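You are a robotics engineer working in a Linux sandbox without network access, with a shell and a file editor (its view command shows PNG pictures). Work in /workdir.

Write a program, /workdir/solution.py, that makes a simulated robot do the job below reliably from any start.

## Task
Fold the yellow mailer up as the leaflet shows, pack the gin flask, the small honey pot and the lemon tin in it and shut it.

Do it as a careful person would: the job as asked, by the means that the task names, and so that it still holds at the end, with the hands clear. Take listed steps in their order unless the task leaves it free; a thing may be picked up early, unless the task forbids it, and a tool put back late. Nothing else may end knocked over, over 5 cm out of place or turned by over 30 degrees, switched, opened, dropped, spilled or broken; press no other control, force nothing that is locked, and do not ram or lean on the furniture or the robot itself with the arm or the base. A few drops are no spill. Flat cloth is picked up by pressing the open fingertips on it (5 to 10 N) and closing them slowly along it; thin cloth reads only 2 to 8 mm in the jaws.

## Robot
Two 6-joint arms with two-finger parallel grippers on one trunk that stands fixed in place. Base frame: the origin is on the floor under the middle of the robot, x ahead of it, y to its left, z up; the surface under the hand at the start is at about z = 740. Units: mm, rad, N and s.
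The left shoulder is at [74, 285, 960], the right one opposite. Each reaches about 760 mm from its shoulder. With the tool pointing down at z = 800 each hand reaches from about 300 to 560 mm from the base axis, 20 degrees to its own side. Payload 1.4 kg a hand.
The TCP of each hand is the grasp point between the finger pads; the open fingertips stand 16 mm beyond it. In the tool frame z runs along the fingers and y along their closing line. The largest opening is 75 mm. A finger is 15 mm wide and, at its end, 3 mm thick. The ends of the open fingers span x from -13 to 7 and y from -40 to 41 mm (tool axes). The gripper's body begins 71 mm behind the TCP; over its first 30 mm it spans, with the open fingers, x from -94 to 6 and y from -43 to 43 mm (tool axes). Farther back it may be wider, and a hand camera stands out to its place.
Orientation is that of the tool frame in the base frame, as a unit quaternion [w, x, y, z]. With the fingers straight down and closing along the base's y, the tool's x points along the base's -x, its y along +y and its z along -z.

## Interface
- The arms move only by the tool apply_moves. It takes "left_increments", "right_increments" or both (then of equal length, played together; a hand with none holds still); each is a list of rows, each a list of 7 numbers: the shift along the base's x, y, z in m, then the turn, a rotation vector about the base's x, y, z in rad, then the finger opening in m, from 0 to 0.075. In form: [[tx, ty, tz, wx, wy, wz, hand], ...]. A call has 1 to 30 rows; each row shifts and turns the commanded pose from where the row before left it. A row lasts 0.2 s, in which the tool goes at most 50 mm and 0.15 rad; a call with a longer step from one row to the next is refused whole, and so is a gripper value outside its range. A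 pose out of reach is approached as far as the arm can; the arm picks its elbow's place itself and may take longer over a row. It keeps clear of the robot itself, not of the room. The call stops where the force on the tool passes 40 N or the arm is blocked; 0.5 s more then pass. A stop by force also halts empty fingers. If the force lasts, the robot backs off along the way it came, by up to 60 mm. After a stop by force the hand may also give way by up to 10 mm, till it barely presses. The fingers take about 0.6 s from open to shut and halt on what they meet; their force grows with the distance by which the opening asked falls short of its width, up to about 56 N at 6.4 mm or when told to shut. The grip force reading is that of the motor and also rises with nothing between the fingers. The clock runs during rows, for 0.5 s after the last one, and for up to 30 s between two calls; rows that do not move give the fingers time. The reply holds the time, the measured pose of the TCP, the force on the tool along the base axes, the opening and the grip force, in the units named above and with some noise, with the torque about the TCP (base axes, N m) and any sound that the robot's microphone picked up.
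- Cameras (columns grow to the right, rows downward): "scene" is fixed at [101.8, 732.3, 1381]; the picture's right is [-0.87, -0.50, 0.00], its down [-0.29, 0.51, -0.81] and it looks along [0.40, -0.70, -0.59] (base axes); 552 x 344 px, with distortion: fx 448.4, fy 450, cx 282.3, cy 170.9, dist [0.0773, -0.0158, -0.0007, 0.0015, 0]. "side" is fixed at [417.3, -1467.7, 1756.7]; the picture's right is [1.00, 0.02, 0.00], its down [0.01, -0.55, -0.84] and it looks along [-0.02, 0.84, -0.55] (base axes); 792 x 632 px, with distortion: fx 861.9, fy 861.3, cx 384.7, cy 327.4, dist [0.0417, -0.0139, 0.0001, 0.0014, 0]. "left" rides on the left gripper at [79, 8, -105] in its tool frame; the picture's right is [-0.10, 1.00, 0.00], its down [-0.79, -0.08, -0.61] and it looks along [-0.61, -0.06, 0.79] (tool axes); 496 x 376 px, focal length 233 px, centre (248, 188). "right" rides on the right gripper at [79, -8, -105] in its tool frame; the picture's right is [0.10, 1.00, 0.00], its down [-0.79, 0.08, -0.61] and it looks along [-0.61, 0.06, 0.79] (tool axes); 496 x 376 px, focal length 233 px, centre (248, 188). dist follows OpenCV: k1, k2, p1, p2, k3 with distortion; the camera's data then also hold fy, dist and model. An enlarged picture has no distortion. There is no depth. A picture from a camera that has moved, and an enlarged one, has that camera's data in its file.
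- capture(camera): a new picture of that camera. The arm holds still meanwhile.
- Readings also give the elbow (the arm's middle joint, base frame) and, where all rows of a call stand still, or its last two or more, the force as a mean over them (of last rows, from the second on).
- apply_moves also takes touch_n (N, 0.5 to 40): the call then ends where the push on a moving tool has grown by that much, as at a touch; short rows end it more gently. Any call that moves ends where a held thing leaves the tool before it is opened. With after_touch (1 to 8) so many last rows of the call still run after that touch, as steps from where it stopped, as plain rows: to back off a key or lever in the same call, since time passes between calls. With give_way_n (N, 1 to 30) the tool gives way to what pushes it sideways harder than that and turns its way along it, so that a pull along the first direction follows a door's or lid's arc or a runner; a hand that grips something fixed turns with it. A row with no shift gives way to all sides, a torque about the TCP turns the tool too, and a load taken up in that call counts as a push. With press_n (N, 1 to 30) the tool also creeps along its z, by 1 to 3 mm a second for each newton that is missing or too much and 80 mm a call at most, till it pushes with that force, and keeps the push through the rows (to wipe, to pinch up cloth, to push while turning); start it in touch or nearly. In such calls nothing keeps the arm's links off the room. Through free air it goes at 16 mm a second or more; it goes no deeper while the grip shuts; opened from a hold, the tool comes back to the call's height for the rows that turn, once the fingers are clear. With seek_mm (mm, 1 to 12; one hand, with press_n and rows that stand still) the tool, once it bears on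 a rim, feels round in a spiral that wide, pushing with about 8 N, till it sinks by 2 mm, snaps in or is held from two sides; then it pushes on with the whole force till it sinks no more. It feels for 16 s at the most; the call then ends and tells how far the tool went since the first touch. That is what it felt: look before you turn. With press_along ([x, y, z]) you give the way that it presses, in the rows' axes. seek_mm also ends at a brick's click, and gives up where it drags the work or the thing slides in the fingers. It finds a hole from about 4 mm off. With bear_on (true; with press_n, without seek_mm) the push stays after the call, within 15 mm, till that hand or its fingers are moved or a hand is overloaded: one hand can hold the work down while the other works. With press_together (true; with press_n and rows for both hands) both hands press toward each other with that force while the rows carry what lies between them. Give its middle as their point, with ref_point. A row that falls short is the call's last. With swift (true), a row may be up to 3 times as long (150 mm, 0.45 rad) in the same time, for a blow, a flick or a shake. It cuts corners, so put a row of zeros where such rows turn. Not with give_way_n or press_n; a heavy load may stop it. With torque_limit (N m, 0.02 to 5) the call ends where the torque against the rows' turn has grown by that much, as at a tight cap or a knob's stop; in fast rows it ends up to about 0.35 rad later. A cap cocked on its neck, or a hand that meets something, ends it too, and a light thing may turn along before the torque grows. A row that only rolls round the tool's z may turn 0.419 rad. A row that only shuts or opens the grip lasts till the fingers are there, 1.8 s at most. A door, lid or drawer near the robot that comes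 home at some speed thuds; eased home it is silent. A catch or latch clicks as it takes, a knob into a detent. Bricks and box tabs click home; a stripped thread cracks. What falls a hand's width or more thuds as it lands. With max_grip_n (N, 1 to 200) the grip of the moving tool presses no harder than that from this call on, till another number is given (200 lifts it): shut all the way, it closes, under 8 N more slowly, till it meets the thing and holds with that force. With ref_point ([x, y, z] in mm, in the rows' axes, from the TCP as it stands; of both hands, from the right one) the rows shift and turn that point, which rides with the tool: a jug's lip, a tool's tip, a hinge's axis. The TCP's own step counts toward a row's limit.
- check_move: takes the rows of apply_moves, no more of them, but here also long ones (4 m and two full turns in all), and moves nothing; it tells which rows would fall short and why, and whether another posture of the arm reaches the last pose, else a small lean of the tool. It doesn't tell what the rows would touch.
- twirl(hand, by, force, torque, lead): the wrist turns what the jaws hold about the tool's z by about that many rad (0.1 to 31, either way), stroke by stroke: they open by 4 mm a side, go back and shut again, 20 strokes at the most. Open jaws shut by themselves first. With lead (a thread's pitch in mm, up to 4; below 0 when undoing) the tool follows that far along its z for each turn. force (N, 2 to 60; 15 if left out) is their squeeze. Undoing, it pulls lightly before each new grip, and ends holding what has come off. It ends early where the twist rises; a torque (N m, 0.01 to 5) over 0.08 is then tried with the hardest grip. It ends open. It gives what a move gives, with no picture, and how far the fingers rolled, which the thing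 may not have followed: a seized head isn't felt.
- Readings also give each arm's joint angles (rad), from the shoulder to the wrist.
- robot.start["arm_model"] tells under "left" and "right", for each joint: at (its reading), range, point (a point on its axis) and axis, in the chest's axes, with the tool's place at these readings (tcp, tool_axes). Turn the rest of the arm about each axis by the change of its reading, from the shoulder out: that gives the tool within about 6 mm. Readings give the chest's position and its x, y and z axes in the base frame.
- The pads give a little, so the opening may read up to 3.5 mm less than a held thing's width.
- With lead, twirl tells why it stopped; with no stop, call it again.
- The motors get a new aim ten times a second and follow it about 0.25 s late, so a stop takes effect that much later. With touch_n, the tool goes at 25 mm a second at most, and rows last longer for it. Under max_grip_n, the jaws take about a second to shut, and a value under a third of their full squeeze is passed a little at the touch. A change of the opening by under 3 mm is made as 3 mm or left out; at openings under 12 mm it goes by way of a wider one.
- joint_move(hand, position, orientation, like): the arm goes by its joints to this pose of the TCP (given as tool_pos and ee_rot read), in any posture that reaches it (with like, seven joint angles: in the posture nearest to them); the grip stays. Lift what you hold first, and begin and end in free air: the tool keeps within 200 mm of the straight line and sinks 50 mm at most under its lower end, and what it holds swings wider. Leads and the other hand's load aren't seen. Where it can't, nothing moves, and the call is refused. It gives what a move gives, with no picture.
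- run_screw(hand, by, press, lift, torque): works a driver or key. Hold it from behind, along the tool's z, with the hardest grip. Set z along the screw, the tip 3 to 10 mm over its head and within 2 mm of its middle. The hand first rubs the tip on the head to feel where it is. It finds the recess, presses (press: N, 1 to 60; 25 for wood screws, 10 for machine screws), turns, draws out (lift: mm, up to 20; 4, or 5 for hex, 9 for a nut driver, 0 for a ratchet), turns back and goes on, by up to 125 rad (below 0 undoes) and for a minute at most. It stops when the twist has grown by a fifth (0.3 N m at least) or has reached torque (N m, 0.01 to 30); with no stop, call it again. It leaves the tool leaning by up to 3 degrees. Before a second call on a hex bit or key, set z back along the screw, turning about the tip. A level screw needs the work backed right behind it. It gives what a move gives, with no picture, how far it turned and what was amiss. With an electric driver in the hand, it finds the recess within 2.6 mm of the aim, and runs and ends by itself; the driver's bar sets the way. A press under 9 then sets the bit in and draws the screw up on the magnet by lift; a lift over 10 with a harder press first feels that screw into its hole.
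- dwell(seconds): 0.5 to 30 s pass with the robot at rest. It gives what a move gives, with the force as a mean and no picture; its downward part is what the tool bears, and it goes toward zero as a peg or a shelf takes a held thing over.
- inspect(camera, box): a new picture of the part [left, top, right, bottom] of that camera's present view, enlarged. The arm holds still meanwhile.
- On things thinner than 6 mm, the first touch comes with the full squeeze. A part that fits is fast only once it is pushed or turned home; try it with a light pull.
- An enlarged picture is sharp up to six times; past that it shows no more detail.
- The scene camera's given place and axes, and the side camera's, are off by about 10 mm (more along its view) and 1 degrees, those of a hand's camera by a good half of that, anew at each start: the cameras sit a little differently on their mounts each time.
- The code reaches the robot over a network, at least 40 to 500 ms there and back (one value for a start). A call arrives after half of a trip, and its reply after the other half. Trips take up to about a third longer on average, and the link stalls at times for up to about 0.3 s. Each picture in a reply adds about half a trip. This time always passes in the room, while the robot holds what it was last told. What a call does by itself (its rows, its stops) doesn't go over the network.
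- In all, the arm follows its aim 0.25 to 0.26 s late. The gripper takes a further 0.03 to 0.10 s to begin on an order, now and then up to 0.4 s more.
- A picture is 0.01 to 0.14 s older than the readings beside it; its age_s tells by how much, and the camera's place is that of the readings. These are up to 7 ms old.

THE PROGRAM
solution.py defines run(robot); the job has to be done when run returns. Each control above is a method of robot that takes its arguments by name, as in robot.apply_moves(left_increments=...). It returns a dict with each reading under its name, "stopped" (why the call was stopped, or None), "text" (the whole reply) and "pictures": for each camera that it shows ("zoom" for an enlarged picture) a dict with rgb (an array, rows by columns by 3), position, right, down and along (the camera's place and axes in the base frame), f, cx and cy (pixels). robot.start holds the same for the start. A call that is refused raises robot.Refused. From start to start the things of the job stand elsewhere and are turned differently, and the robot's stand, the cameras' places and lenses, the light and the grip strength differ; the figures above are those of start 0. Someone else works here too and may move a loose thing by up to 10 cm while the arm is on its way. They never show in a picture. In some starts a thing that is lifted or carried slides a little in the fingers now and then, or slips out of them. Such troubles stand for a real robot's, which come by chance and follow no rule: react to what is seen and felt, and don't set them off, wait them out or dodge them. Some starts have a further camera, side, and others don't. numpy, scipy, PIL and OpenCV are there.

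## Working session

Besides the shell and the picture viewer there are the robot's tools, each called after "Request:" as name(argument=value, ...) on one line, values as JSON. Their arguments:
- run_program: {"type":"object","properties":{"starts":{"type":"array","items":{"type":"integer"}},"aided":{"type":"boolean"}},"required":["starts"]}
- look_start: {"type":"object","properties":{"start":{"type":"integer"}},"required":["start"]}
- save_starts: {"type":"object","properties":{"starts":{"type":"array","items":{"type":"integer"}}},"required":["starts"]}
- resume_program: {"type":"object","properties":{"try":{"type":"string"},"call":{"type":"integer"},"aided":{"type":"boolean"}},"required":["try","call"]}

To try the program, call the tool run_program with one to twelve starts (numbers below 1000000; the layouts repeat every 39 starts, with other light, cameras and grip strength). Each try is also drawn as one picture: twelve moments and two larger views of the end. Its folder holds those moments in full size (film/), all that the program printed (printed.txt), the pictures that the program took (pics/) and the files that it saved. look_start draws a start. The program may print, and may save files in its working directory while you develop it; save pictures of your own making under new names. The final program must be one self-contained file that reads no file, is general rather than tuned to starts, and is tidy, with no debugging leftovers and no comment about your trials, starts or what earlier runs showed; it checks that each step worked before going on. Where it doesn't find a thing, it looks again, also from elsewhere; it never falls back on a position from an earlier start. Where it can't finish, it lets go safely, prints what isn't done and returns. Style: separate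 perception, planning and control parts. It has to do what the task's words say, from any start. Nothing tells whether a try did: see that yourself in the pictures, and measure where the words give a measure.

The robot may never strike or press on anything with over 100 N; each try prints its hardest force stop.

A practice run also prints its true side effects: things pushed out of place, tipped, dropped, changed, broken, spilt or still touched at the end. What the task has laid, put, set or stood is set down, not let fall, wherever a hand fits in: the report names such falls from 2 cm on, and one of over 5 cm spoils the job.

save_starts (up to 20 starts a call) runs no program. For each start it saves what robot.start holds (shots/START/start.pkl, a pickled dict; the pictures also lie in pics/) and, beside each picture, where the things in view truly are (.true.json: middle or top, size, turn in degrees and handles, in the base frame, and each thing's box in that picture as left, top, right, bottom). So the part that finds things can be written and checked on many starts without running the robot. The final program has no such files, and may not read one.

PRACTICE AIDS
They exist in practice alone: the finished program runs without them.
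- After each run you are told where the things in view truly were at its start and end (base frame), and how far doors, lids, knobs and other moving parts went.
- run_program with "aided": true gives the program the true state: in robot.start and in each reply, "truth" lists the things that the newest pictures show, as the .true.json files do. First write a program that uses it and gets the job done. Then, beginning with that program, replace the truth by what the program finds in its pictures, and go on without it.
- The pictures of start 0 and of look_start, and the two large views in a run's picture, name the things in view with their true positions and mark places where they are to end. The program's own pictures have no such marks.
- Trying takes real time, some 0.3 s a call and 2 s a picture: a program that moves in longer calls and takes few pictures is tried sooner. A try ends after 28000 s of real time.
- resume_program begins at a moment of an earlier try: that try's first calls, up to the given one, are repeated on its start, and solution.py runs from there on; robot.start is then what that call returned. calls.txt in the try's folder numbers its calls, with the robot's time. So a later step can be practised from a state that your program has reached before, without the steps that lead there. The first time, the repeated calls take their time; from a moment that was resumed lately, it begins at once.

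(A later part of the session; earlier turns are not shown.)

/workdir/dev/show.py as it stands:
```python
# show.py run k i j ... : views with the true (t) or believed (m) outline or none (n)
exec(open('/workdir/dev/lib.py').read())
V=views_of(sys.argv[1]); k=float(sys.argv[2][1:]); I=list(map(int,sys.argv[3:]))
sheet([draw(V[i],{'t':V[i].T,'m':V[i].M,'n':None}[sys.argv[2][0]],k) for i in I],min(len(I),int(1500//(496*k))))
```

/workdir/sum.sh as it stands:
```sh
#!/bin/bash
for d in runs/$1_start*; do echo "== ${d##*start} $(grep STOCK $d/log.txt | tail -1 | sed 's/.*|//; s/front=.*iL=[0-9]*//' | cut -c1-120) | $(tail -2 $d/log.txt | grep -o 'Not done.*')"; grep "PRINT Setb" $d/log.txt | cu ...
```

Request:
run_program(starts=[119,126,136,140,154,120,142,152], aided=true)

```text
start 119: the program ran to its end; ended at 1818 s after 789 calls; force stops 0; side effects: none; picture: runs/138_start119/film.png
truly, at the start (base frame, mm): yellow mailer middle [287.0, -20.0, 741.0], turned -83.0 degrees; gin flask middle [414.0, 304.0, 751.0], turned -98.0 degrees; yellow mailer inside top [291.0, -19.0, 743.0], turned -83.0 degrees; small honey pot middle [298.0, -332.0, 756.0], turned 17.0 degrees; lemon tin middle [546.0, -157.0, 749.0], turned -135.0 degrees; yellow mailer right inner wall middle [309.0, -205.0, 741.0], turned to 0.0 degrees (shut 90.0, open 0.0); yellow mailer right wall top middle [305.0, -174.0, 741.0], turned to 0.0 degrees (shut 90.0, open 0.0); yellow mailer right outer wall middle [301.0, -142.0, 741.0], turned to -0.0 degrees (shut 90.0, open 0.0); yellow mailer right back ear middle [381.0, -123.0, 741.0], turned to 0.0 degrees (shut 90.0, open 0.0); yellow mailer right front ear middle [219.0, -142.0, 741.0], turned to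 -0.0 degrees (shut 90.0, open 0.0); yellow mailer left outer wall middle [272.0, 102.0, 741.0], turned to -0.0 degrees (shut 90.0, open 0.0); yellow mailer left front ear middle [192.0, 83.0, 741.0], turned to -0.0 degrees (shut 90.0, open 0.0); yellow mailer left wall top middle [268.0, 134.0, 741.0], turned to 0.0 degrees (shut 90.0, open 0.0); yellow mailer right lid wing middle [463.0, -103.0, 741.0], turned to 0.0 degrees (shut 90.0, open 0.0); yellow mailer left back ear middle [354.0, 103.0, 741.0], turned to 0.0 degrees (shut 90.0, open 0.0); yellow mailer front wall middle [205.0, -30.0, 741.0], turned to -0.0 degrees (shut 90.0, open 0.0)
truly, at the end (base frame, mm): yellow mailer middle [410.0, 2.0, 741.0], turned -91.0 degrees; gin flask middle [435.0, 13.0, 754.0], turned 179.0 degrees; yellow mailer inside top [414.0, 2.0, 743.0], turned -91.0 degrees; lemon tin middle [398.0, -46.0, 752.0], turned -149.0 degrees; yellow mailer left wall top middle [412.0, 92.0, 800.0], turned to 80.2 degrees (shut 90.0, open 0.0); yellow mailer right wall top middle [408.0, -88.0, 800.0], turned to 84.9 degrees (shut 90.0, open 0.0); yellow mailer left front ear middle [382.0, 93.0, 769.0], turned to 89.5 degrees (shut 90.0, open 0.0); yellow mailer right front ear middle [377.0, -88.0, 769.0], turned to 89.5 degrees (shut 90.0, open 0.0); yellow mailer left lid wing middle [413.0, 83.0, 776.0], turned to 92.0 degrees (shut 90.0, open 0.0); yellow mailer left outer wall middle [412.0, 95.0, 771.0], turned to 89.6 degrees (shut 90.0, open 0.0); yellow mailer right lid wing middle [409.0, -79.0, 776.0], turned to 92.9 degrees (shut 90.0, open 0.0); yellow mailer left inner wall middle [412.0, 88.0, 772.0], turned to 99.0 degrees (shut 90.0, open 0.0); yellow mailer right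 outer wall middle [408.0, -92.0, 771.0], turned to 89.5 degrees (shut 90.0, open 0.0); yellow mailer right inner wall middle [408.0, -85.0, 772.0], turned to 94.4 degrees (shut 90.0, open 0.0); yellow mailer left back ear middle [442.0, 91.0, 769.0], turned to 89.5 degrees (shut 90.0, open 0.0); yellow mailer right back ear middle [437.0, -89.0, 769.0], turned to 89.5 degrees (shut 90.0, open 0.0)
truly, parts that move: yellow mailer right inner wall turns from 90 (shut) to 0 (open) degrees: 0 at the start, 0 to 99.6 on the way, 94.4 at the end; yellow mailer right wall top turns from 90 (shut) to 0 (open) degrees: 0 at the start, 0 to 99.2 on the way, 84.9 at the end; yellow mailer right outer wall turns from 90 (shut) to 0 (open) degrees: -0 at the start, -0.1 to 90.5 on the way, 89.5 at the end; yellow mailer right back ear turns from 90 (shut) to 0 (open) degrees: 0 at the start, 0 to 172 on the way, 89.5 at the end; yellow mailer right front ear turns from 90 (shut) to 0 (open) degrees: -0 at the start, -0 to 172 on the way, 89.5 at the end; yellow mailer left outer wall turns from 90 (shut) to 0 (open) degrees: -0 at the start, -0 to 90.5 on the way, 89.6 at the end; yellow mailer left front ear turns from 90 (shut) to 0 (open) degrees: -0 at the start, -0 to 172 on the way, 89.5 at the end; yellow mailer left wall top turns from 90 (shut) to 0 (open) degrees: 0 at the start, 0 to 98.8 on the way, 80.2 at the end

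start 126: the program ran to its end; ended at 1402 s after 620 calls; force stops 0; side effects: none; picture: runs/138_start126/film.png
truly, at the start (base frame, mm): yellow mailer middle [410.0, 96.0, 741.0], turned -109.0 degrees; gin flask middle [415.0, 417.0, 751.0], turned 67.0 degrees; yellow mailer inside top [414.0, 95.0, 743.0], turned -109.0 degrees; small honey pot middle [317.0, -305.0, 756.0], turned -50.0 degrees; lemon tin middle [332.0, -223.0, 749.0], turned 72.0 degrees; yellow mailer right inner wall middle [349.0, -80.0, 741.0], turned to 0.0 degrees (shut 90.0, open 0.0); yellow mailer right wall top middle [359.0, -50.0, 741.0], turned to 0.0 degrees (shut 90.0, open 0.0); yellow mailer right outer wall middle [370.0, -20.0, 741.0], turned to -0.0 degrees (shut 90.0, open 0.0); yellow mailer right front ear middle [296.0, 15.0, 741.0], turned to -0.0 degrees (shut 90.0, open 0.0); yellow mailer right back ear middle [450.0, -38.0, 741.0], turned to 0.0 degrees (shut 90.0, open 0.0); yellow mailer front wall middle [332.0, 123.0, 741.0], turned to 0.0 degrees (shut 90.0, open 0.0); yellow mailer left front ear middle [370.0, 230.0, 741.0], turned to -0.0 degrees (shut 90.0, open 0.0); yellow mailer right lid wing middle [532.0, -55.0, 741.0], turned to 0.0 degrees (shut 90.0, open 0.0); yellow mailer left outer wall middle [450.0, 212.0, 741.0], turned to -0.0 degrees (shut 90.0, open 0.0); yellow mailer back wall middle [489.0, 69.0, 741.0], turned to -0.0 degrees (shut 90.0, open 0.0); yellow mailer left wall top middle [461.0, 242.0, 741.0], turned to 0.0 degrees (shut 90.0, open 0.0)
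truly, at the end (base frame, mm): yellow mailer middle [416.0, 10.0, 741.0], turned -91.0 degrees; gin flask middle [437.0, -10.0, 754.0], turned -1.0 degrees; small honey pot middle [387.0, -27.0, 759.0], turned -96.0 degrees; lemon tin middle [394.0, 56.0, 752.0], turned 56.0 degrees; yellow mailer right wall top middle [413.0, -80.0, 800.0], turned to 81.0 degrees (shut 90.0, open 0.0); yellow mailer left wall top middle [418.0, 100.0, 800.0], turned to 80.8 degrees (shut 90.0, open 0.0); yellow mailer left front ear middle [387.0, 101.0, 769.0], turned to 89.5 degrees (shut 90.0, open 0.0); yellow mailer right lid wing middle [414.0, -71.0, 776.0], turned to 92.6 degrees (shut 90.0, open 0.0); yellow mailer right outer wall middle [413.0, -84.0, 771.0], turned to 89.6 degrees (shut 90.0, open 0.0); yellow mailer left lid wing middle [418.0, 91.0, 776.0], turned to 93.6 degrees (shut 90.0, open 0.0); yellow mailer right inner wall middle [414.0, -76.0, 772.0], turned to 98.2 degrees (shut 90.0, open 0.0); yellow mailer left outer wall middle [418.0, 103.0, 771.0], turned to 89.6 degrees (shut 90.0, open 0.0); yellow mailer left inner wall middle [418.0, 96.0, 772.0], turned to 98.4 degrees (shut 90.0, open 0.0); yellow mailer right back ear middle [443.0, -81.0, 769.0], turned to 89.5 degrees (shut 90.0, open 0.0); yellow mailer left back ear middle [448.0, 99.0, 769.0], turned to 89.5 degrees (shut 90.0, open 0.0); yellow mailer lid middle [416.0, 10.0, 797.0], turned to 91.1 degrees (shut 90.0, open 0.0)
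truly, parts that move: yellow mailer right inner wall turns from 90 (shut) to 0 (open) degrees: 0 at the start, 0 to 113.1 on the way, 98.2 at the end; yellow mailer right wall top turns from 90 (shut) to 0 (open) degrees: 0 at the start, 0 to 98.6 on the way, 81 at the end; yellow mailer right outer wall turns from 90 (shut) to 0 (open) degrees: -0 at the start, -0 to 90.5 on the way, 89.6 at the end; yellow mailer right front ear turns from 90 (shut) to 0 (open) degrees: -0 at the start, -0 to 172 on the way, 89.5 at the end; yellow mailer right back ear turns from 90 (shut) to 0 (open) degrees: 0 at the start, 0 to 172 on the way, 89.5 at the end; yellow mailer front wall turns from 90 (shut) to 0 (open) degrees: 0 at the start, -0.2 to 92.6 on the way, 89.2 at the end; yellow mailer left front ear turns from 90 (shut) to 0 (open) degrees: -0 at the start, -0 to 172 on the way, 89.5 at the end; yellow mailer right lid wing turns from 90 (shut) to 0 (open) degrees: 0 at the start, -0.2 to 172 on the way, 92.6 at the end

start 136: the program ran to its end; ended at 1510 s after 665 calls; force stops 0; side effects: none; picture: runs/138_start136/film.png
truly, at the start (base frame, mm): yellow mailer middle [440.0, 28.0, 741.0], turned 144.0 degrees; gin flask middle [418.0, 396.0, 751.0], turned -13.0 degrees; yellow mailer inside top [438.0, 24.0, 743.0], turned 144.0 degrees; small honey pot middle [588.0, -256.0, 756.0], turned 159.0 degrees; lemon tin middle [471.0, -347.0, 749.0], turned 143.0 degrees; yellow mailer right inner wall middle [288.0, 136.0, 741.0], turned to 0.0 degrees (shut 90.0, open 0.0); yellow mailer right wall top middle [314.0, 118.0, 741.0], turned to 0.0 degrees (shut 90.0, open 0.0); yellow mailer right back ear middle [300.0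, 28.0, 741.0], turned to 0.0 degrees (shut 90.0, open 0.0); yellow mailer right outer wall middle [341.0, 99.0, 741.0], turned to -0.0 degrees (shut 90.0, open 0.0); yellow mailer tuck flap middle [299.0, -169.0, 741.0], turned to -0.0 degrees (shut 90.0, open 0.0); yellow mailer lid middle [344.0, -106.0, 741.0], turned to -0.0 degrees (shut 90.0, open 0.0); yellow mailer right lid wing middle [260.0, -46.0, 741.0], turned to 0.0 degrees (shut 90.0, open 0.0); yellow mailer right front ear middle [395.0, 160.0, 741.0], turned to -0.0 degrees (shut 90.0, open 0.0); yellow mailer left lid wing middle [427.0, -167.0, 741.0], turned to 0.0 degrees (shut 90.0, open 0.0); yellow mailer back wall middle [391.0, -40.0, 741.0], turned to -0.0 degrees (shut 90.0, open 0.0); yellow mailer left back ear middle [485.0, -105.0, 741.0], turned to 0.0 degrees (shut 90.0, open 0.0)
truly, at the end (base frame, mm): yellow mailer middle [418.0, -18.0, 741.0], turned -92.0 degrees; gin flask middle [441.0, -8.0, 754.0], turned 178.0 degrees; yellow mailer inside top [422.0, -18.0, 743.0], turned -92.0 degrees; small honey pot middle [395.0, 21.0, 759.0], turned 143.0 degrees; lemon tin middle [403.0, -65.0, 752.0], turned 134.0 degrees; yellow mailer right wall top middle [415.0, -108.0, 800.0], turned to 81.6 degrees (shut 90.0, open 0.0); yellow mailer left wall top middle [420.0, 72.0, 800.0], turned to 82.1 degrees (shut 90.0, open 0.0); yellow mailer right front ear middle [384.0, -107.0, 769.0], turned to 89.5 degrees (shut 90.0, open 0.0); yellow mailer left front ear middle [390.0, 73.0, 769.0], turned to 89.5 degrees (shut 90.0, open 0.0); yellow mailer right lid wing middle [416.0, -99.0, 776.0], turned to 92.6 degrees (shut 90.0, open 0.0); yellow mailer right outer wall middle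 [415.0, -111.0, 771.0], turned to 89.6 degrees (shut 90.0, open 0.0); yellow mailer right inner wall middle [415.0, -104.0, 772.0], turned to 97.6 degrees (shut 90.0, open 0.0); yellow mailer left lid wing middle [421.0, 63.0, 776.0], turned to 93.8 degrees (shut 90.0, open 0.0); yellow mailer left outer wall middle [420.0, 76.0, 771.0], turned to 89.6 degrees (shut 90.0, open 0.0); yellow mailer left inner wall middle [420.0, 69.0, 772.0], turned to 97.1 degrees (shut 90.0, open 0.0); yellow mailer right back ear middle [445.0, -109.0, 769.0], turned to 89.5 degrees (shut 90.0, open 0.0)
truly, parts that move: yellow mailer right inner wall turns from 90 (shut) to 0 (open) degrees: 0 at the start, 0 to 112.5 on the way, 97.6 at the end; yellow mailer right wall top turns from 90 (shut) to 0 (open) degrees: 0 at the start, 0 to 99.4 on the way, 81.6 at the end; yellow mailer right back ear turns from 90 (shut) to 0 (open) degrees: 0 at the start, 0 to 172 on the way, 89.5 at the end; yellow mailer right outer wall turns from 90 (shut) to 0 (open) degrees: -0 at the start, -0.1 to 90.5 on the way, 89.6 at the end; yellow mailer tuck flap turns from 90 (shut) to 0 (open) degrees: -0 at the start, -0 to 134.6 on the way, 88.3 at the end; yellow mailer lid turns from 90 (shut) to 0 (open) degrees: -0 at the start, -2.4 to 91.3 on the way, 91.3 at the end; yellow mailer right lid wing turns from 90 (shut) to 0 (open) degrees: 0 at the start, 0 to 172 on the way, 92.6 at the end; yellow mailer right front ear turns from 90 (shut) to 0 (open) degrees: -0 at the start, -0 to 172 on the way, 89.5 at the end

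start 140: the program ran to its end; ended at 1780 s after 739 calls; force stops 1, the hardest at 40 N; side effects: none; picture: runs/138_start140/film.png
truly, at the start (base frame, mm): yellow mailer middle [393.0, -169.0, 741.0], turned 8.0 degrees; gin flask middle [443.0, 370.0, 751.0], turned 154.0 degrees; yellow mailer inside top [392.0, -165.0, 743.0], turned 8.0 degrees; small honey pot middle [570.0, -225.0, 756.0], turned 102.0 degrees; lemon tin middle [413.0, -420.0, 749.0], turned 49.0 degrees; yellow mailer left lid wing middle [267.0, -20.0, 741.0], turned to 0.0 degrees (shut 90.0, open 0.0); yellow mailer left front ear middle [292.0, -266.0, 741.0], turned to -0.0 degrees (shut 90.0, open 0.0); yellow mailer front wall middle [404.0, -251.0, 741.0], turned to 0.0 degrees (shut 90.0, open 0.0); yellow mailer lid middle [369.0, -6.0, 741.0], turned to -0.0 degrees (shut 90.0, open 0.0); yellow mailer tuck flap middle [358.0, 71.0, 741.0], turned to -0.0 degrees (shut 90.0, open 0.0); yellow mailer left back ear middle [269.0, -104.0, 741.0], turned to 0.0 degrees (shut 90.0, open 0.0); yellow mailer left outer wall middle [271.0, -186.0, 741.0], turned to -0.0 degrees (shut 90.0, open 0.0); yellow mailer back wall middle [381.0, -87.0, 741.0], turned to -0.0 degrees (shut 90.0, open 0.0); yellow mailer left wall top middle [239.0, -191.0, 741.0], turned to -0.0 degrees (shut 90.0, open 0.0); yellow mailer left inner wall middle [208.0, -195.0, 741.0], turned to -0.0 degrees (shut 90.0, open 0.0); yellow mailer right front ear middle [517.0, -234.0, 741.0], turned to -0.0 degrees (shut 90.0, open 0.0)
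truly, at the end (base frame, mm): yellow mailer middle [416.0, 5.0, 741.0], turned -87.0 degrees; gin flask middle [442.0, -13.0, 754.0], turned 3.0 degrees; small honey pot middle [395.0, -35.0, 759.0], turned 92.0 degrees; lemon tin middle [390.0, 51.0, 752.0], turned 38.0 degrees; yellow mailer left wall top middle [411.0, 96.0, 800.0], turned to 81.4 degrees (shut 90.0, open 0.0); yellow mailer right wall top middle [422.0, -85.0, 800.0], turned to 82.6 degrees (shut 90.0, open 0.0); yellow mailer right front ear middle [391.0, -86.0, 769.0], turned to 89.5 degrees (shut 90.0, open 0.0); yellow mailer left front ear middle [380.0, 94.0, 769.0], turned to 89.5 degrees (shut 90.0, open 0.0); yellow mailer left lid wing middle [412.0, 86.0, 776.0], turned to 93.9 degrees (shut 90.0, open 0.0); yellow mailer left outer wall middle [411.0, 99.0, 771.0], turned to 89.6 degrees (shut 90.0, open 0.0); yellow mailer left inner wall middle [411.0, 92.0, 772.0], turned to 97.8 degrees (shut 90.0, open 0.0); yellow mailer right lid wing middle [422.0, -75.0, 776.0], turned to 93.4 degrees (shut 90.0, open 0.0); yellow mailer right outer wall middle [422.0, -88.0, 771.0], turned to 89.6 degrees (shut 90.0, open 0.0); yellow mailer right inner wall middle [422.0, -81.0, 772.0], turned to 96.7 degrees (shut 90.0, open 0.0); yellow mailer left back ear middle [441.0, 97.0, 769.0], turned to 89.5 degrees (shut 90.0, open 0.0); yellow mailer right back ear middle [452.0, -83.0, 769.0], turned to 89.5 degrees (shut 90.0, open 0.0)
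truly, parts that move: yellow mailer left lid wing turns from 90 (shut) to 0 (open) degrees: 0 at the start, 0 to 172 on the way, 93.9 at the end; yellow mailer left front ear turns from 90 (shut) to 0 (open) degrees: -0 at the start, -0 to 172 on the way, 89.5 at the end; yellow mailer front wall turns from 90 (shut) to 0 (open) degrees: 0 at the start, -0.5 to 92.6 on the way, 89.2 at the end; yellow mailer lid turns from 90 (shut) to 0 (open) degrees: -0 at the start, -1.4 to 91.3 on the way, 91.3 at the end; yellow mailer tuck flap turns from 90 (shut) to 0 (open) degrees: -0 at the start, -0 to 134.9 on the way, 88.2 at the end; yellow mailer left back ear turns from 90 (shut) to 0 (open) degrees: 0 at the start, 0 to 172 on the way, 89.5 at the end; yellow mailer left outer wall turns from 90 (shut) to 0 (open) degrees: -0 at the start, -0 to 90.5 on the way, 89.6 at the end; yellow mailer back wall turns from 90 (shut) to 0 (open) degrees: -0 at the start, -0 to 91.3 on the way, 91.2 at the end

start 154: the program ran to its end; ended at 1609 s after 694 calls; force stops 1, the hardest at 40 N; side effects: none; picture: runs/138_start154/film.png
truly, at the start (base frame, mm): yellow mailer middle [403.0, -63.0, 741.0], turned -93.0 degrees; gin flask middle [329.0, 352.0, 751.0], turned -78.0 degrees; yellow mailer inside top [407.0, -63.0, 743.0], turned -93.0 degrees; small honey pot middle [385.0, -358.0, 756.0], turned -152.0 degrees; lemon tin middle [490.0, -364.0, 749.0], turned 41.0 degrees; yellow mailer left front ear middle [329.0, 56.0, 741.0], turned to -0.0 degrees (shut 90.0, open 0.0); yellow mailer left wall top middle [412.0, 92.0, 741.0], turned to 0.0 degrees (shut 90.0, open 0.0); yellow mailer right front ear middle [315.0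, -171.0, 741.0], turned to -0.0 degrees (shut 90.0, open 0.0); yellow mailer left outer wall middle [411.0, 60.0, 741.0], turned to -0.0 degrees (shut 90.0, open 0.0); yellow mailer right inner wall middle [393.0, -249.0, 741.0], turned to 0.0 degrees (shut 90.0, open 0.0); yellow mailer left inner wall middle [414.0, 124.0, 741.0], turned to 0.0 degrees (shut 90.0, open 0.0); yellow mailer right wall top middle [394.0, -217.0, 741.0], turned to 0.0 degrees (shut 90.0, open 0.0); yellow mailer right outer wall middle [396.0, -185.0, 741.0], turned to -0.0 degrees (shut 90.0, open 0.0); yellow mailer front wall middle [321.0, -58.0, 741.0], turned to 0.0 degrees (shut 90.0, open 0.0); yellow mailer left back ear middle [492.0, 46.0, 741.0], turned to 0.0 degrees (shut 90.0, open 0.0); yellow mailer right back ear middle [478.0, -181.0, 741.0], turned to 0.0 degrees (shut 90.0, open 0.0)
truly, at the end (base frame, mm): yellow mailer middle [413.0, 9.0, 741.0], turned -88.0 degrees; gin flask middle [436.0, 28.0, 754.0], turned -178.0 degrees; yellow mailer inside top [417.0, 9.0, 743.0], turned -88.0 degrees; small honey pot middle [386.0, 46.0, 759.0], turned -171.0 degrees; lemon tin middle [392.0, -40.0, 752.0], turned 25.0 degrees; yellow mailer left lid wing middle [443.0, 92.0, 853.0], turned to 91.8 degrees (shut 90.0, open 0.0); yellow mailer right lid wing middle [450.0, -71.0, 853.0], turned to 92.6 degrees (shut 90.0, open 0.0); yellow mailer right wall top middle [417.0, -81.0, 800.0], turned to 81.0 degrees (shut 90.0, open 0.0); yellow mailer left wall top middle [409.0, 99.0, 800.0], turned to 81.0 degrees (shut 90.0, open 0.0); yellow mailer tuck flap middle [455.0, 11.0, 926.0], turned to 32.9 degrees (shut 90.0, open 0.0); yellow mailer right front ear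 middle [387.0, -82.0, 769.0], turned to 89.5 degrees (shut 90.0, open 0.0); yellow mailer left front ear middle [379.0, 98.0, 769.0], turned to 89.5 degrees (shut 90.0, open 0.0); yellow mailer right outer wall middle [417.0, -85.0, 771.0], turned to 89.6 degrees (shut 90.0, open 0.0); yellow mailer left outer wall middle [409.0, 102.0, 771.0], turned to 89.6 degrees (shut 90.0, open 0.0); yellow mailer right inner wall middle [417.0, -77.0, 772.0], turned to 98.3 degrees (shut 90.0, open 0.0); yellow mailer left inner wall middle [410.0, 95.0, 772.0], turned to 98.2 degrees (shut 90.0, open 0.0)
truly, parts that move: yellow mailer left front ear turns from 90 (shut) to 0 (open) degrees: -0 at the start, -0 to 172 on the way, 89.5 at the end; yellow mailer left wall top turns from 90 (shut) to 0 (open) degrees: 0 at the start, 0 to 99.4 on the way, 81 at the end; yellow mailer right front ear turns from 90 (shut) to 0 (open) degrees: -0 at the start, -0 to 172 on the way, 89.5 at the end; yellow mailer left outer wall turns from 90 (shut) to 0 (open) degrees: -0 at the start, -0 to 90.5 on the way, 89.6 at the end; yellow mailer right inner wall turns from 90 (shut) to 0 (open) degrees: 0 at the start, 0 to 111.5 on the way, 98.3 at the end; yellow mailer left inner wall turns from 90 (shut) to 0 (open) degrees: 0 at the start, 0 to 112.1 on the way, 98.2 at the end; yellow mailer right wall top turns from 90 (shut) to 0 (open) degrees: 0 at the start, 0 to 99.2 on the way, 81 at the end; yellow mailer right outer wall turns from 90 (shut) to 0 (open) degrees: -0 at the start, -0.1 to 90.5 on the way, 89.6 at the end

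start 120: the program ran to its end; ended at 1378 s after 532 calls; force stops 1, the hardest at 40 N; side effects: none; picture: runs/138_start120/film.png
truly, at the start (base frame, mm): yellow mailer middle [313.0, -54.0, 741.0], turned -86.0 degrees; gin flask middle [350.0, 309.0, 751.0], turned -67.0 degrees; yellow mailer inside top [317.0, -54.0, 743.0], turned -86.0 degrees; small honey pot middle [252.0, -378.0, 756.0], turned 10.0 degrees; lemon tin middle [386.0, -423.0, 749.0], turned 128.0 degrees; yellow mailer left outer wall middle [305.0, 68.0, 741.0], turned to -0.0 degrees (shut 90.0, open 0.0); yellow mailer left front ear middle [224.0, 54.0, 741.0], turned to -0.0 degrees (shut 90.0, open 0.0); yellow mailer right inner wall middle [325.0, -241.0, 741.0], turned to 0.0 degrees (shut 90.0, open 0.0); yellow mailer left wall top middle [303.0, 100.0, 741.0], turned to 0.0 degrees (shut 90.0, open 0.0); yellow mailer front wall middle [230.0, -60.0, 741.0], turned to 0.0 degrees (shut 90.0, open 0.0); yellow mailer right wall top middle [323.0, -209.0, 741.0], turned to 0.0 degrees (shut 90.0, open 0.0); yellow mailer left inner wall middle [301.0, 132.0, 741.0], turned to 0.0 degrees (shut 90.0, open 0.0); yellow mailer left back ear middle [387.0, 64.0, 741.0], turned to 0.0 degrees (shut 90.0, open 0.0); yellow mailer right outer wall middle [321.0, -177.0, 741.0], turned to -0.0 degrees (shut 90.0, open 0.0); yellow mailer back wall middle [396.0, -49.0, 741.0], turned to -0.0 degrees (shut 90.0, open 0.0); yellow mailer right back ear middle [402.0, -162.0, 741.0], turned to 0.0 degrees (shut 90.0, open 0.0)
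truly, at the end (base frame, mm): yellow mailer middle [423.0, -123.0, 741.0], turned -87.0 degrees; gin flask middle [350.0, 309.0, 751.0], turned -67.0 degrees; yellow mailer inside top [427.0, -123.0, 743.0], turned -87.0 degrees; small honey pot middle [252.0, -378.0, 756.0], turned 10.0 degrees; lemon tin middle [386.0, -423.0, 749.0], turned 128.0 degrees; yellow mailer left inner wall middle [417.0, -9.0, 816.0], turned to 73.3 degrees (shut 90.0, open 0.0); yellow mailer right front ear middle [377.0, -213.0, 778.0], turned to 96.9 degrees (shut 90.0, open 0.0); yellow mailer left wall top middle [416.0, 7.0, 791.0], turned to 2.4 degrees (shut 90.0, open 0.0); yellow mailer left front ear middle [367.0, -39.0, 778.0], turned to 97.1 degrees (shut 90.0, open 0.0); yellow mailer left outer wall middle [417.0, -12.0, 765.0], turned to 52.6 degrees (shut 90.0, open 0.0); yellow mailer front wall middle [352.0, -127.0, 765.0], turned to 53.3 degrees (shut 90.0, open 0.0); yellow mailer right back ear middle [485.0, -207.0, 778.0], turned to 95.4 degrees (shut 90.0, open 0.0); yellow mailer right inner wall middle [434.0, -306.0, 757.0], turned to 4.8 degrees (shut 90.0, open 0.0); yellow mailer right outer wall middle [430.0, -245.0, 742.0], turned to 0.8 degrees (shut 90.0, open 0.0); yellow mailer right wall top middle [432.0, -278.0, 744.0], turned to 19.6 degrees (shut 90.0, open 0.0); yellow mailer left back ear middle [475.0, -33.0, 778.0], turned to 97.2 degrees (shut 90.0, open 0.0)
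truly, parts that move: yellow mailer left outer wall turns from 90 (shut) to 0 (open) degrees: -0 at the start, -0.1 to 92.9 on the way, 52.6 at the end; yellow mailer left front ear turns from 90 (shut) to 0 (open) degrees: -0 at the start, -0 to 172 on the way, 97.1 at the end; yellow mailer right inner wall turns from 90 (shut) to 0 (open) degrees: 0 at the start, 0 to 19.1 on the way, 4.8 at the end; yellow mailer left wall top turns from 90 (shut) to 0 (open) degrees: 0 at the start, -7.1 to 60.7 on the way, 2.4 at the end; yellow mailer front wall turns from 90 (shut) to 0 (open) degrees: 0 at the start, 0 to 92.5 on the way, 53.3 at the end; yellow mailer right wall top turns from 90 (shut) to 0 (open) degrees: 0 at the start, 0 to 47.7 on the way, 19.6 at the end; yellow mailer left inner wall turns from 90 (shut) to 0 (open) degrees: 0 at the start, 0 to 125.6 on the way, 73.3 at the end; yellow mailer left back ear turns from 90 (shut) to 0 (open) degrees: 0 at the start, 0 to 172 on the way, 97.2 at the end

start 142: the program ran to its end; ended at 761 s after 309 calls; force stops 0; side effects: none; picture: runs/138_start142/film.png
truly, at the start (base frame, mm): yellow mailer middle [331.0, -172.0, 741.0], turned -89.0 degrees; gin flask middle [286.0, 160.0, 751.0], turned 114.0 degrees; yellow mailer inside top [335.0, -172.0, 743.0], turned -89.0 degrees; small honey pot middle [444.0, -496.0, 756.0], turned 71.0 degrees; lemon tin middle [279.0, -503.0, 749.0], turned -50.0 degrees; yellow mailer left front ear middle [249.0, -60.0, 741.0], turned to -0.0 degrees (shut 90.0, open 0.0); yellow mailer left outer wall middle [330.0, -50.0, 741.0], turned to -0.0 degrees (shut 90.0, open 0.0); yellow mailer left wall top middle [330.0,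 -18.0, 741.0], turned to 0.0 degrees (shut 90.0, open 0.0); yellow mailer left inner wall middle [330.0, 14.0, 741.0], turned to 0.0 degrees (shut 90.0, open 0.0); yellow mailer front wall middle [249.0, -173.0, 741.0], turned to 0.0 degrees (shut 90.0, open 0.0); yellow mailer left back ear middle [412.0, -58.0, 741.0], turned to 0.0 degrees (shut 90.0, open 0.0); yellow mailer right front ear middle [251.0, -287.0, 741.0], turned to -0.0 degrees (shut 90.0, open 0.0); yellow mailer back wall middle [415.0, -172.0, 741.0], turned to -0.0 degrees (shut 90.0, open 0.0); yellow mailer right inner wall middle [333.0, -359.0, 741.0], turned to 0.0 degrees (shut 90.0, open 0.0); yellow mailer right wall top middle [333.0, -327.0, 741.0], turned to 0.0 degrees (shut 90.0, open 0.0); yellow mailer right outer wall middle [333.0, -295.0, 741.0], turned to -0.0 degrees (shut 90.0, open 0.0)
truly, at the end (base frame, mm): yellow mailer middle [404.0, -117.0, 742.0], turned -80.0 degrees; gin flask middle [286.0, 160.0, 751.0], turned 114.0 degrees; yellow mailer inside top [408.0, -116.0, 743.0], turned -80.0 degrees; small honey pot middle [444.0, -496.0, 756.0], turned 71.0 degrees; lemon tin middle [279.0, -503.0, 749.0], turned -50.0 degrees; yellow mailer right front ear middle [364.0, -215.0, 778.0], turned to 89.8 degrees (shut 90.0, open 0.0); yellow mailer left front ear middle [333.0, -38.0, 778.0], turned to 90.2 degrees (shut 90.0, open 0.0); yellow mailer left inner wall middle [371.0, 66.0, 752.0], turned to 3.0 degrees (shut 90.0, open 0.0); yellow mailer left wall top middle [376.0, 36.0, 742.0], turned to 14.1 degrees (shut 90.0, open 0.0); yellow mailer right inner wall middle [436.0, -298.0, 755.0], turned to 6.7 degrees (shut 90.0, open 0.0); yellow mailer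 left outer wall middle [382.0, 4.0, 742.0], turned to -0.0 degrees (shut 90.0, open 0.0); yellow mailer right wall top middle [431.0, -269.0, 743.0], turned to 16.6 degrees (shut 90.0, open 0.0); yellow mailer right outer wall middle [425.0, -237.0, 742.0], turned to 0.4 degrees (shut 90.0, open 0.0); yellow mailer left back ear middle [469.0, -16.0, 765.0], turned to 95.9 degrees (shut 90.0, open 0.0); yellow mailer front wall middle [331.0, -130.0, 762.0], turned to 46.0 degrees (shut 90.0, open 0.0); yellow mailer right back ear middle [500.0, -191.0, 765.0], turned to 90.0 degrees (shut 90.0, open 0.0)
truly, parts that move: yellow mailer left front ear turns from 90 (shut) to 0 (open) degrees: -0 at the start, -0 to 172 on the way, 90.2 at the end; yellow mailer left outer wall turns from 90 (shut) to 0 (open) degrees: -0 at the start, -0 to 3.7 on the way, -0 at the end; yellow mailer left wall top turns from 90 (shut) to 0 (open) degrees: 0 at the start, 0 to 36.5 on the way, 14.1 at the end; yellow mailer left inner wall turns from 90 (shut) to 0 (open) degrees: 0 at the start, 0 to 17.3 on the way, 3 at the end; yellow mailer front wall turns from 90 (shut) to 0 (open) degrees: 0 at the start, -0.3 to 92.6 on the way, 46 at the end; yellow mailer left back ear turns from 90 (shut) to 0 (open) degrees: 0 at the start, 0 to 172 on the way, 95.9 at the end; yellow mailer right front ear turns from 90 (shut) to 0 (open) degrees: -0 at the start, -0 to 172 on the way, 89.8 at the end; yellow mailer back wall turns from 90 (shut) to 0 (open) degrees: -0 at the start, -0.1 to 0.1 on the way, -0.1 at the end

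start 152: the program ran to its end; ended at 2862 s after 1276 calls; force stops 1, the hardest at 40 N; side effects: none; picture: runs/138_start152/film.png
truly, at the start (base frame, mm): yellow mailer middle [234.0, -167.0, 742.0], turned -88.0 degrees; gin flask middle [378.0, 203.0, 751.0], turned -49.0 degrees; yellow mailer inside top [238.0, -167.0, 743.0], turned -88.0 degrees; small honey pot middle [451.0, -296.0, 757.0], turned 111.0 degrees; lemon tin middle [462.0, -382.0, 749.0], turned -125.0 degrees; yellow mailer left back ear middle [312.0, -50.0, 742.0], turned to 0.0 degrees (shut 90.0, open 0.0); yellow mailer left outer wall middle [230.0, -44.0, 742.0], turned to -0.0 degrees (shut 90.0, open 0.0); yellow mailer left wall top middle [229.0, -12.0, 742.0], turned to -0.0 degrees (shut 90.0, open 0.0); yellow mailer left inner wall middle [228.0, 20.0, 742.0], turned to -0.0 degrees (shut 90.0, open 0.0); yellow mailer right back ear middle [320.0, -277.0, 742.0], turned to -0.0 degrees (shut 90.0, open 0.0); yellow mailer left lid wing middle [396.0, -58.0, 742.0], turned to 0.0 degrees (shut 90.0, open 0.0); yellow mailer left front ear middle [149.0, -56.0, 741.0], turned to 0.0 degrees (shut 90.0, open 0.0); yellow mailer right inner wall middle [241.0, -353.0, 742.0], turned to -0.0 degrees (shut 90.0, open 0.0); yellow mailer right wall top middle [240.0, -321.0, 742.0], turned to -0.0 degrees (shut 90.0, open 0.0); yellow mailer back wall middle [318.0, -164.0, 742.0], turned to 0.0 degrees (shut 90.0, open 0.0); yellow mailer right lid wing middle [403.0, -264.0, 742.0], turned to -0.0 degrees (shut 90.0, open 0.0)
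truly, at the end (base frame, mm): yellow mailer middle [431.0, -25.0, 741.0], turned -110.0 degrees; gin flask middle [453.0, -12.0, 754.0], turned 163.0 degrees; yellow mailer inside top [435.0, -26.0, 743.0], turned -110.0 degrees; small honey pot middle [414.0, 19.0, 759.0], turned 87.0 degrees; lemon tin middle [398.0, -71.0, 752.0], turned -150.0 degrees; yellow mailer right lid wing middle [400.0, -101.0, 811.0], turned to 88.9 degrees (shut 90.0, open 0.0); yellow mailer tuck flap middle [375.0, -4.0, 858.0], turned to 30.7 degrees (shut 90.0, open 0.0); yellow mailer right wall top middle [400.0, -109.0, 800.0], turned to 81.1 degrees (shut 90.0, open 0.0); yellow mailer left lid wing middle [457.0, 52.0, 811.0], turned to 93.1 degrees (shut 90.0, open 0.0); yellow mailer left wall top middle [463.0, 60.0, 800.0], turned to 82.8 degrees (shut 90.0, open 0.0); yellow mailer right outer wall middle [399.0, -112.0, 771.0], turned to 89.6 degrees (shut 90.0, open 0.0); yellow mailer right inner wall middle [402.0, -106.0, 772.0], turned to 98.1 degrees (shut 90.0, open 0.0); yellow mailer right back ear middle [428.0, -120.0, 769.0], turned to 89.5 degrees (shut 90.0, open 0.0); yellow mailer lid middle [440.0, -28.0, 828.0], turned to 55.6 degrees (shut 90.0, open 0.0); yellow mailer left outer wall middle [464.0, 63.0, 771.0], turned to 89.6 degrees (shut 90.0, open 0.0); yellow mailer left inner wall middle [461.0, 56.0, 772.0], turned to 96.5 degrees (shut 90.0, open 0.0)
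truly, parts that move: yellow mailer left back ear turns from 90 (shut) to 0 (open) degrees: 0 at the start, 0 to 172 on the way, 89.5 at the end; yellow mailer left outer wall turns from 90 (shut) to 0 (open) degrees: -0 at the start, -0 to 90.5 on the way, 89.6 at the end; yellow mailer left wall top turns from 90 (shut) to 0 (open) degrees: -0 at the start, -0 to 98.9 on the way, 82.8 at the end; yellow mailer left inner wall turns from 90 (shut) to 0 (open) degrees: -0 at the start, -0 to 112.2 on the way, 96.5 at the end; yellow mailer right back ear turns from 90 (shut) to 0 (open) degrees: -0 at the start, -0 to 172 on the way, 89.5 at the end; yellow mailer left lid wing turns from 90 (shut) to 0 (open) degrees: 0 at the start, 0 to 172 on the way, 93.1 at the end; yellow mailer left front ear turns from 90 (shut) to 0 (open) degrees: 0 at the start, 0 to 172 on the way, 89.5 at the end; yellow mailer right inner wall turns from 90 (shut) to 0 (open) degrees: -0 at the start, -0 to 112.3 on the way, 98.1 at the end
```

```bash
cd /workdir; ./sum.sh 138; for s in 154 142; do echo == $s; grep -v "^  \. " runs/138_start$s/log.txt | grep -B5 -A3 -m1 "PRINT Setb" | sed 's/front=90 back=90 //' | cut -c1-200; done
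```

```text
== 119  lid=91 tuck=88 wR=93 wL=92 flask[-11.  25.  12.]y0 pot[-37. -22.  18.]? tin[ 48. -11.  10.] | 
      1 lock the first side: the mailer is not as expected.
== 120    | 
      1 lock the first side: the inner wall did not roll over.
      1 lock the first side: the tabs did not click.
      2 lock the first side: the inner wall did not roll over.
== 126  lid=91 tuck=88 wR=93 wL=94 flask[20. 21. 12.]y-180 pot[ 38. -28.  18.] tin[-46. -23.  10.] | 
== 136  lid=91 tuck=88 wR=93 wL=94 flask[-11.  23.  12.]y-0 pot[-38. -24.  18.] tin[ 47. -14.  10.] | 
      1 crease the ears and flaps: a move would meet the limit of reach of its right hand.
== 140  lid=91 tuck=88 wR=93 wL=94 flask[19. 25. 12.]y180 pot[ 39. -23.  18.] tin[-47. -23.  10.] | 
== 142    | 
      1 lock the first side: stopped in row 4 (right hand): the arm was blocked (forearm on something outside); the commanded po
      2 lock the first side: stopped in row 1 (right hand): the arm was blocked (forearm on something outside); the commanded po
      1 look round: stopped in row 3 (right hand): the arm was blocked; the commanded pose is now the measured one.
== 152  lid=56 tuck=31 wR=89 wL=93 flask[-20.  16.  12.]y3 pot[-35. -31.  18.] tin[ 55. -15.  10.] | Not done: shutting the lid.
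      2 shut the lid: the left hand cannot reach.
== 154  lid=-1 tuck=33 wR=93 wL=92 flask[-18.  24.  12.]y-0 pot[-38. -26.  18.] tin[ 48. -23.  10.] | 
      4 shut the lid: the mailer is not as expected.
== 154
  604 v125 look pinch_side r q0.75/272 d[ 2.9 -0.1  1.3] tip[-0.7  0.2 -0. ] err[ 3.2 -0.7  1.2] 
  611 v126 look fold_wing l q0.92/406 d[-2.1  0.6 -1.1] tip[ 0.9 -0.2 -0.5] err[ 0.1 -0.1 -0.8] wL=47/40
 625 v128 STOCK q0.95 [403.   2. -89.] err[ 0.8 -0.9  0. ] wL=92/101 | lid=-1 tuck=33 wR=93 wL=101 flask[-18.  24.  12.]y-0 pot[-38. -26.  18.] tin[ 48. -23.  10.]
625 DO shut_lid s=1 s=35 t=14 0.2s
  628 v129 look pinch_wing r q0.35/173 d[3.6 1.7 0.6] tip[0. 0. 0.] err[ 0.8 -0.9  0.1] wL=92/101
PRINT Setback while trying to shut the lid: the mailer is not as expected.
   at ['shut_lid:2484', 'pinch_wing_square:2413', 'approach:1801', 'look:1790'] tuck=33 feR=90 beR=90 oR=90 tR=81 iR=98 wR=93 feL=90 beL=90 oL=90 tL=81 iL=98 wL=101
 638 v131 STOCK q0.96 [403.   2. -89.] err[ 0.8 -0.5 -0.1] wL=92/101 | lid=-1 tuck=33 wR=93 wL=101 flask[-18.  24.  12.]y-0 pot[-38. -26.  18.] tin[ 48. -23.  10.]
638 DO shut_lid s=1 s=35 t=14 0.2s
== 142
  243 v64 look drag r q0.95/76 d[ 1.7 -1.6  0.7] tip[0. 0. 0.] err[-2.9  0.9  0.8] tR=22/17 iR=0/7
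 250 v66 STOCK q0.94 [ 407. -114.  -80.] err[-3.3 -0.3  0.3] tR=24/17 iR=0/7 | front=46 feR=90 beR=90 tR=17 iR=7 feL=90 beL=96 tL=14 iL=3 
250 DO lock_first_side s=1 s=[(45, 43), (52, 90)] g=[55 42] 0.9s
  253 v67 look pinch_ear r q0.95/144 d[-0.2  2.6  0.2] tip[-0.1  0.   0.9] err[-3.5  2.3  0.6] tR=23/17 iR=0/7
258 STOP in row 4 (right hand): the arm was blocked (forearm on something ou [] pinch_ear:2065<relay:2121<stand_walls:2145<lock_first_side:2238
PRINT Setback while trying to lock the first side: stopped in row 4 (right hand): the arm was blocked (forearm on something outside); the commanded pose is now the measured one.
   at ['lock_first_side:2238', 'stand_walls:2145', 'relay:2121', 'pinch_ear:2065'] front=46 feR=90 beR=90 tR=17 iR=7 feL=90 beL=96 tL=14 iL=3
 269 v69 STOCK q0.94 [ 407. -114.  -80.] err[-3.2 -0.3  0.3] tR=24/17 iR=0/7 feL=97/90 | front=46 feR=90 beR=90 tR=17 iR=7 feL=90 beL=96 tL=14 iL=3 
269 DO lock_first_side s=1 s=[(45, 43), (52, 90)] g=[55 42] 0.9s
```

```bash
cd /workdir && python3 dev/show.py 138_start154 t1.0 126 129 132 && cp v/a.png v/b.png; sed -n 60,149p src/40_vision.py
```

```text
        place, mount = calibration.arm.camera
        turn = axes(picture['along'], np.asarray(picture['right'])) @ mount.T
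        self.q = calibration.arm.solve(picture['position'] - turn @ place, turn)[0] - calibration.PLAY * slack
        self.nudge = np.zeros(6)
        self.aim()
        self.rgb = cv2.GaussianBlur(picture['rgb'].astype('f4'), (0, 0), 0.7)
        red, green, blue = self.rgb.transpose(2, 0, 1)
        self.light = (red + green) / 2
        self.tint = np.minimum(red, 1.15 * green) - blue
        self.yellow = self.tint / (np.maximum(red, green) + 12)
        self.obstacles = obstacles
        self.mask()

    def aim(self):
        """Work out the camera's true pose, and how it moves with each calibration value."""
        calibration = self.calibration
        shapes = calibration.shapes(self.q)
        self.tip, self.hand, points, directions = calibration.arm.chain(self.q + shapes @ calibration.value[:-6])
        place, turn = calibration.seat()
        self.place = self.tip + self.hand @ place + self.nudge[:3]
        self.turn = rotation_of(self.nudge[3:]) @ self.hand @ turn
        joints = np.hstack([np.cross(directions, self.place - points), directions]).T
        self.twists = np.hstack([joints @ shapes, np.kron(np.eye(2), self.hand)])

    def mask(self):
        """Mark the pixels in which the robot's own hand and the obstacles (spheres) hide the scene."""
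        blind = np.zeros(self.light.shape, 'u1')
        half = self.width / 2
        fingers = [[(7, s * half, 1), (-8, s * half, 1), (7, s * (half + 3), 1), (7, s * (half + 28), -78),
                    (-64, s * half, -76), (-95, s * half, -88), (-95, s * (half + 28), -88)] for s in (1, -1)]
        body = [(x, s * max(half + 28, 58), z) for s in (1, -1) for x, z in ((8, -75), (-95, -88), (8, -125), (-95, -125))]
        for part in fingers + [body]:
            pixels = self.project(self.tip + np.array(part) @ self.hand.T)
            fill(blind, cv2.convexHull(pixels.astype('f4'))[:, 0])
        if self.place[0] < TRUNK.half[0] + 10:
            blind |= self.silhouette([TRUNK.corners()[[1, 3, 7, 5]] + (6, 0, 4)])
        centres, radii = (self.obstacles[:, :3] - self.place) @ self.turn, self.obstacles[:, 3] + 7
        coarse = np.dstack(np.meshgrid(*(np.arange(1.5, size, 4) for size in blind.shape[::-1])))
        rays = unit(np.insert(coarse - self.middle, 2, self.focal, 2))
        hidden = (rays @ centres.T > np.sqrt(np.maximum(norm(centres) ** 2 - radii ** 2, 400))).any(2)
        blind |= cv2.resize(hidden.astype('u1'), blind.shape[::-1], interpolation=cv2.INTER_NEAREST)
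        self.seen = 1 - cv2.dilate(blind, np.ones((7, 7), 'u1')).astype('f4')
        self.evidence = np.clip((self.yellow - 0.3) * 8, -1, 1) * self.seen

    def cover(self, blocks):
        """The pixels that these blocks cover."""
        faces = ([0, 1, 3, 2], [0, 1, 5, 4], [2, 3, 7, 6], [0, 2, 6, 4], [1, 3, 7, 5])
        return self.silhouette([block.corners()[face] for block in blocks if block.name != 'wall' for face in faces])

    def discount(self, blocks):
        """Yellow that lies on these blocks tells nothing about the mailer."""
        self.evidence = np.where(self.cover(blocks), np.minimum(self.evidence, 0), self.evidence)

    def depth(self, points):
        return (points - self.place) @ self.turn[:, 2]

    def project(self, points):
        local = (points - self.place) @ self.turn
        return self.middle + self.focal * local[..., :2] / np.maximum(local[..., 2:], 1)

    def lift(self, pixels, height):
        """The points at this height that these pixels show."""
        flat = (np.asarray(pixels, float) - self.middle) / self.focal
        rays = flat @ self.turn[:, :2].T + self.turn[:, 2]
        return self.place + rays * (height - self.place[2]) / np.minimum(rays[..., 2:], -0.05)

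    def silhouette(self, polygons, zoom=1):
        """The pixels that these polygons cover."""
        mask = np.zeros(np.multiply(self.light.shape, zoom), 'u1')
        for polygon in polygons:
            depth = self.depth(polygon) - 12
            if depth.min() < 0:
                kept = []
                for a, b, da, db in zip(polygon, np.roll(polygon, -1, 0), depth, np.roll(depth, -1)):
                    kept += [a] * int(da >= 0) + ([a + (b - a) * da / (da - db)] if da * db < 0 else [])
                polygon = np.array(kept)
            if len(polygon) > 2:
                fill(mask, zoom * self.project(polygon))
        return mask

    def edge_frames(self, points, tangents, outward):
        """Pixels of edge points, their outward normals, and pixels moved along these per mm in space."""
        pixels = self.project(points)
        normals = unit((self.project(points + 0.1 * tangents) - pixels)[:, ::-1] * [1, -1])
        normals *= np.sign(((self.project(points + outward) - pixels) * normals).sum(1))[:, None]
        inward = ((pixels - self.middle) * normals).sum(1, keepdims=True)
        gradients = np.hstack([self.focal * normals, -inward]) @ self.turn.T
        return pixels, normals, gradients / np.maximum(self.depth(points), 1)[:, None]

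    def steps(self, pixels, normals, reach, finger=False):
```

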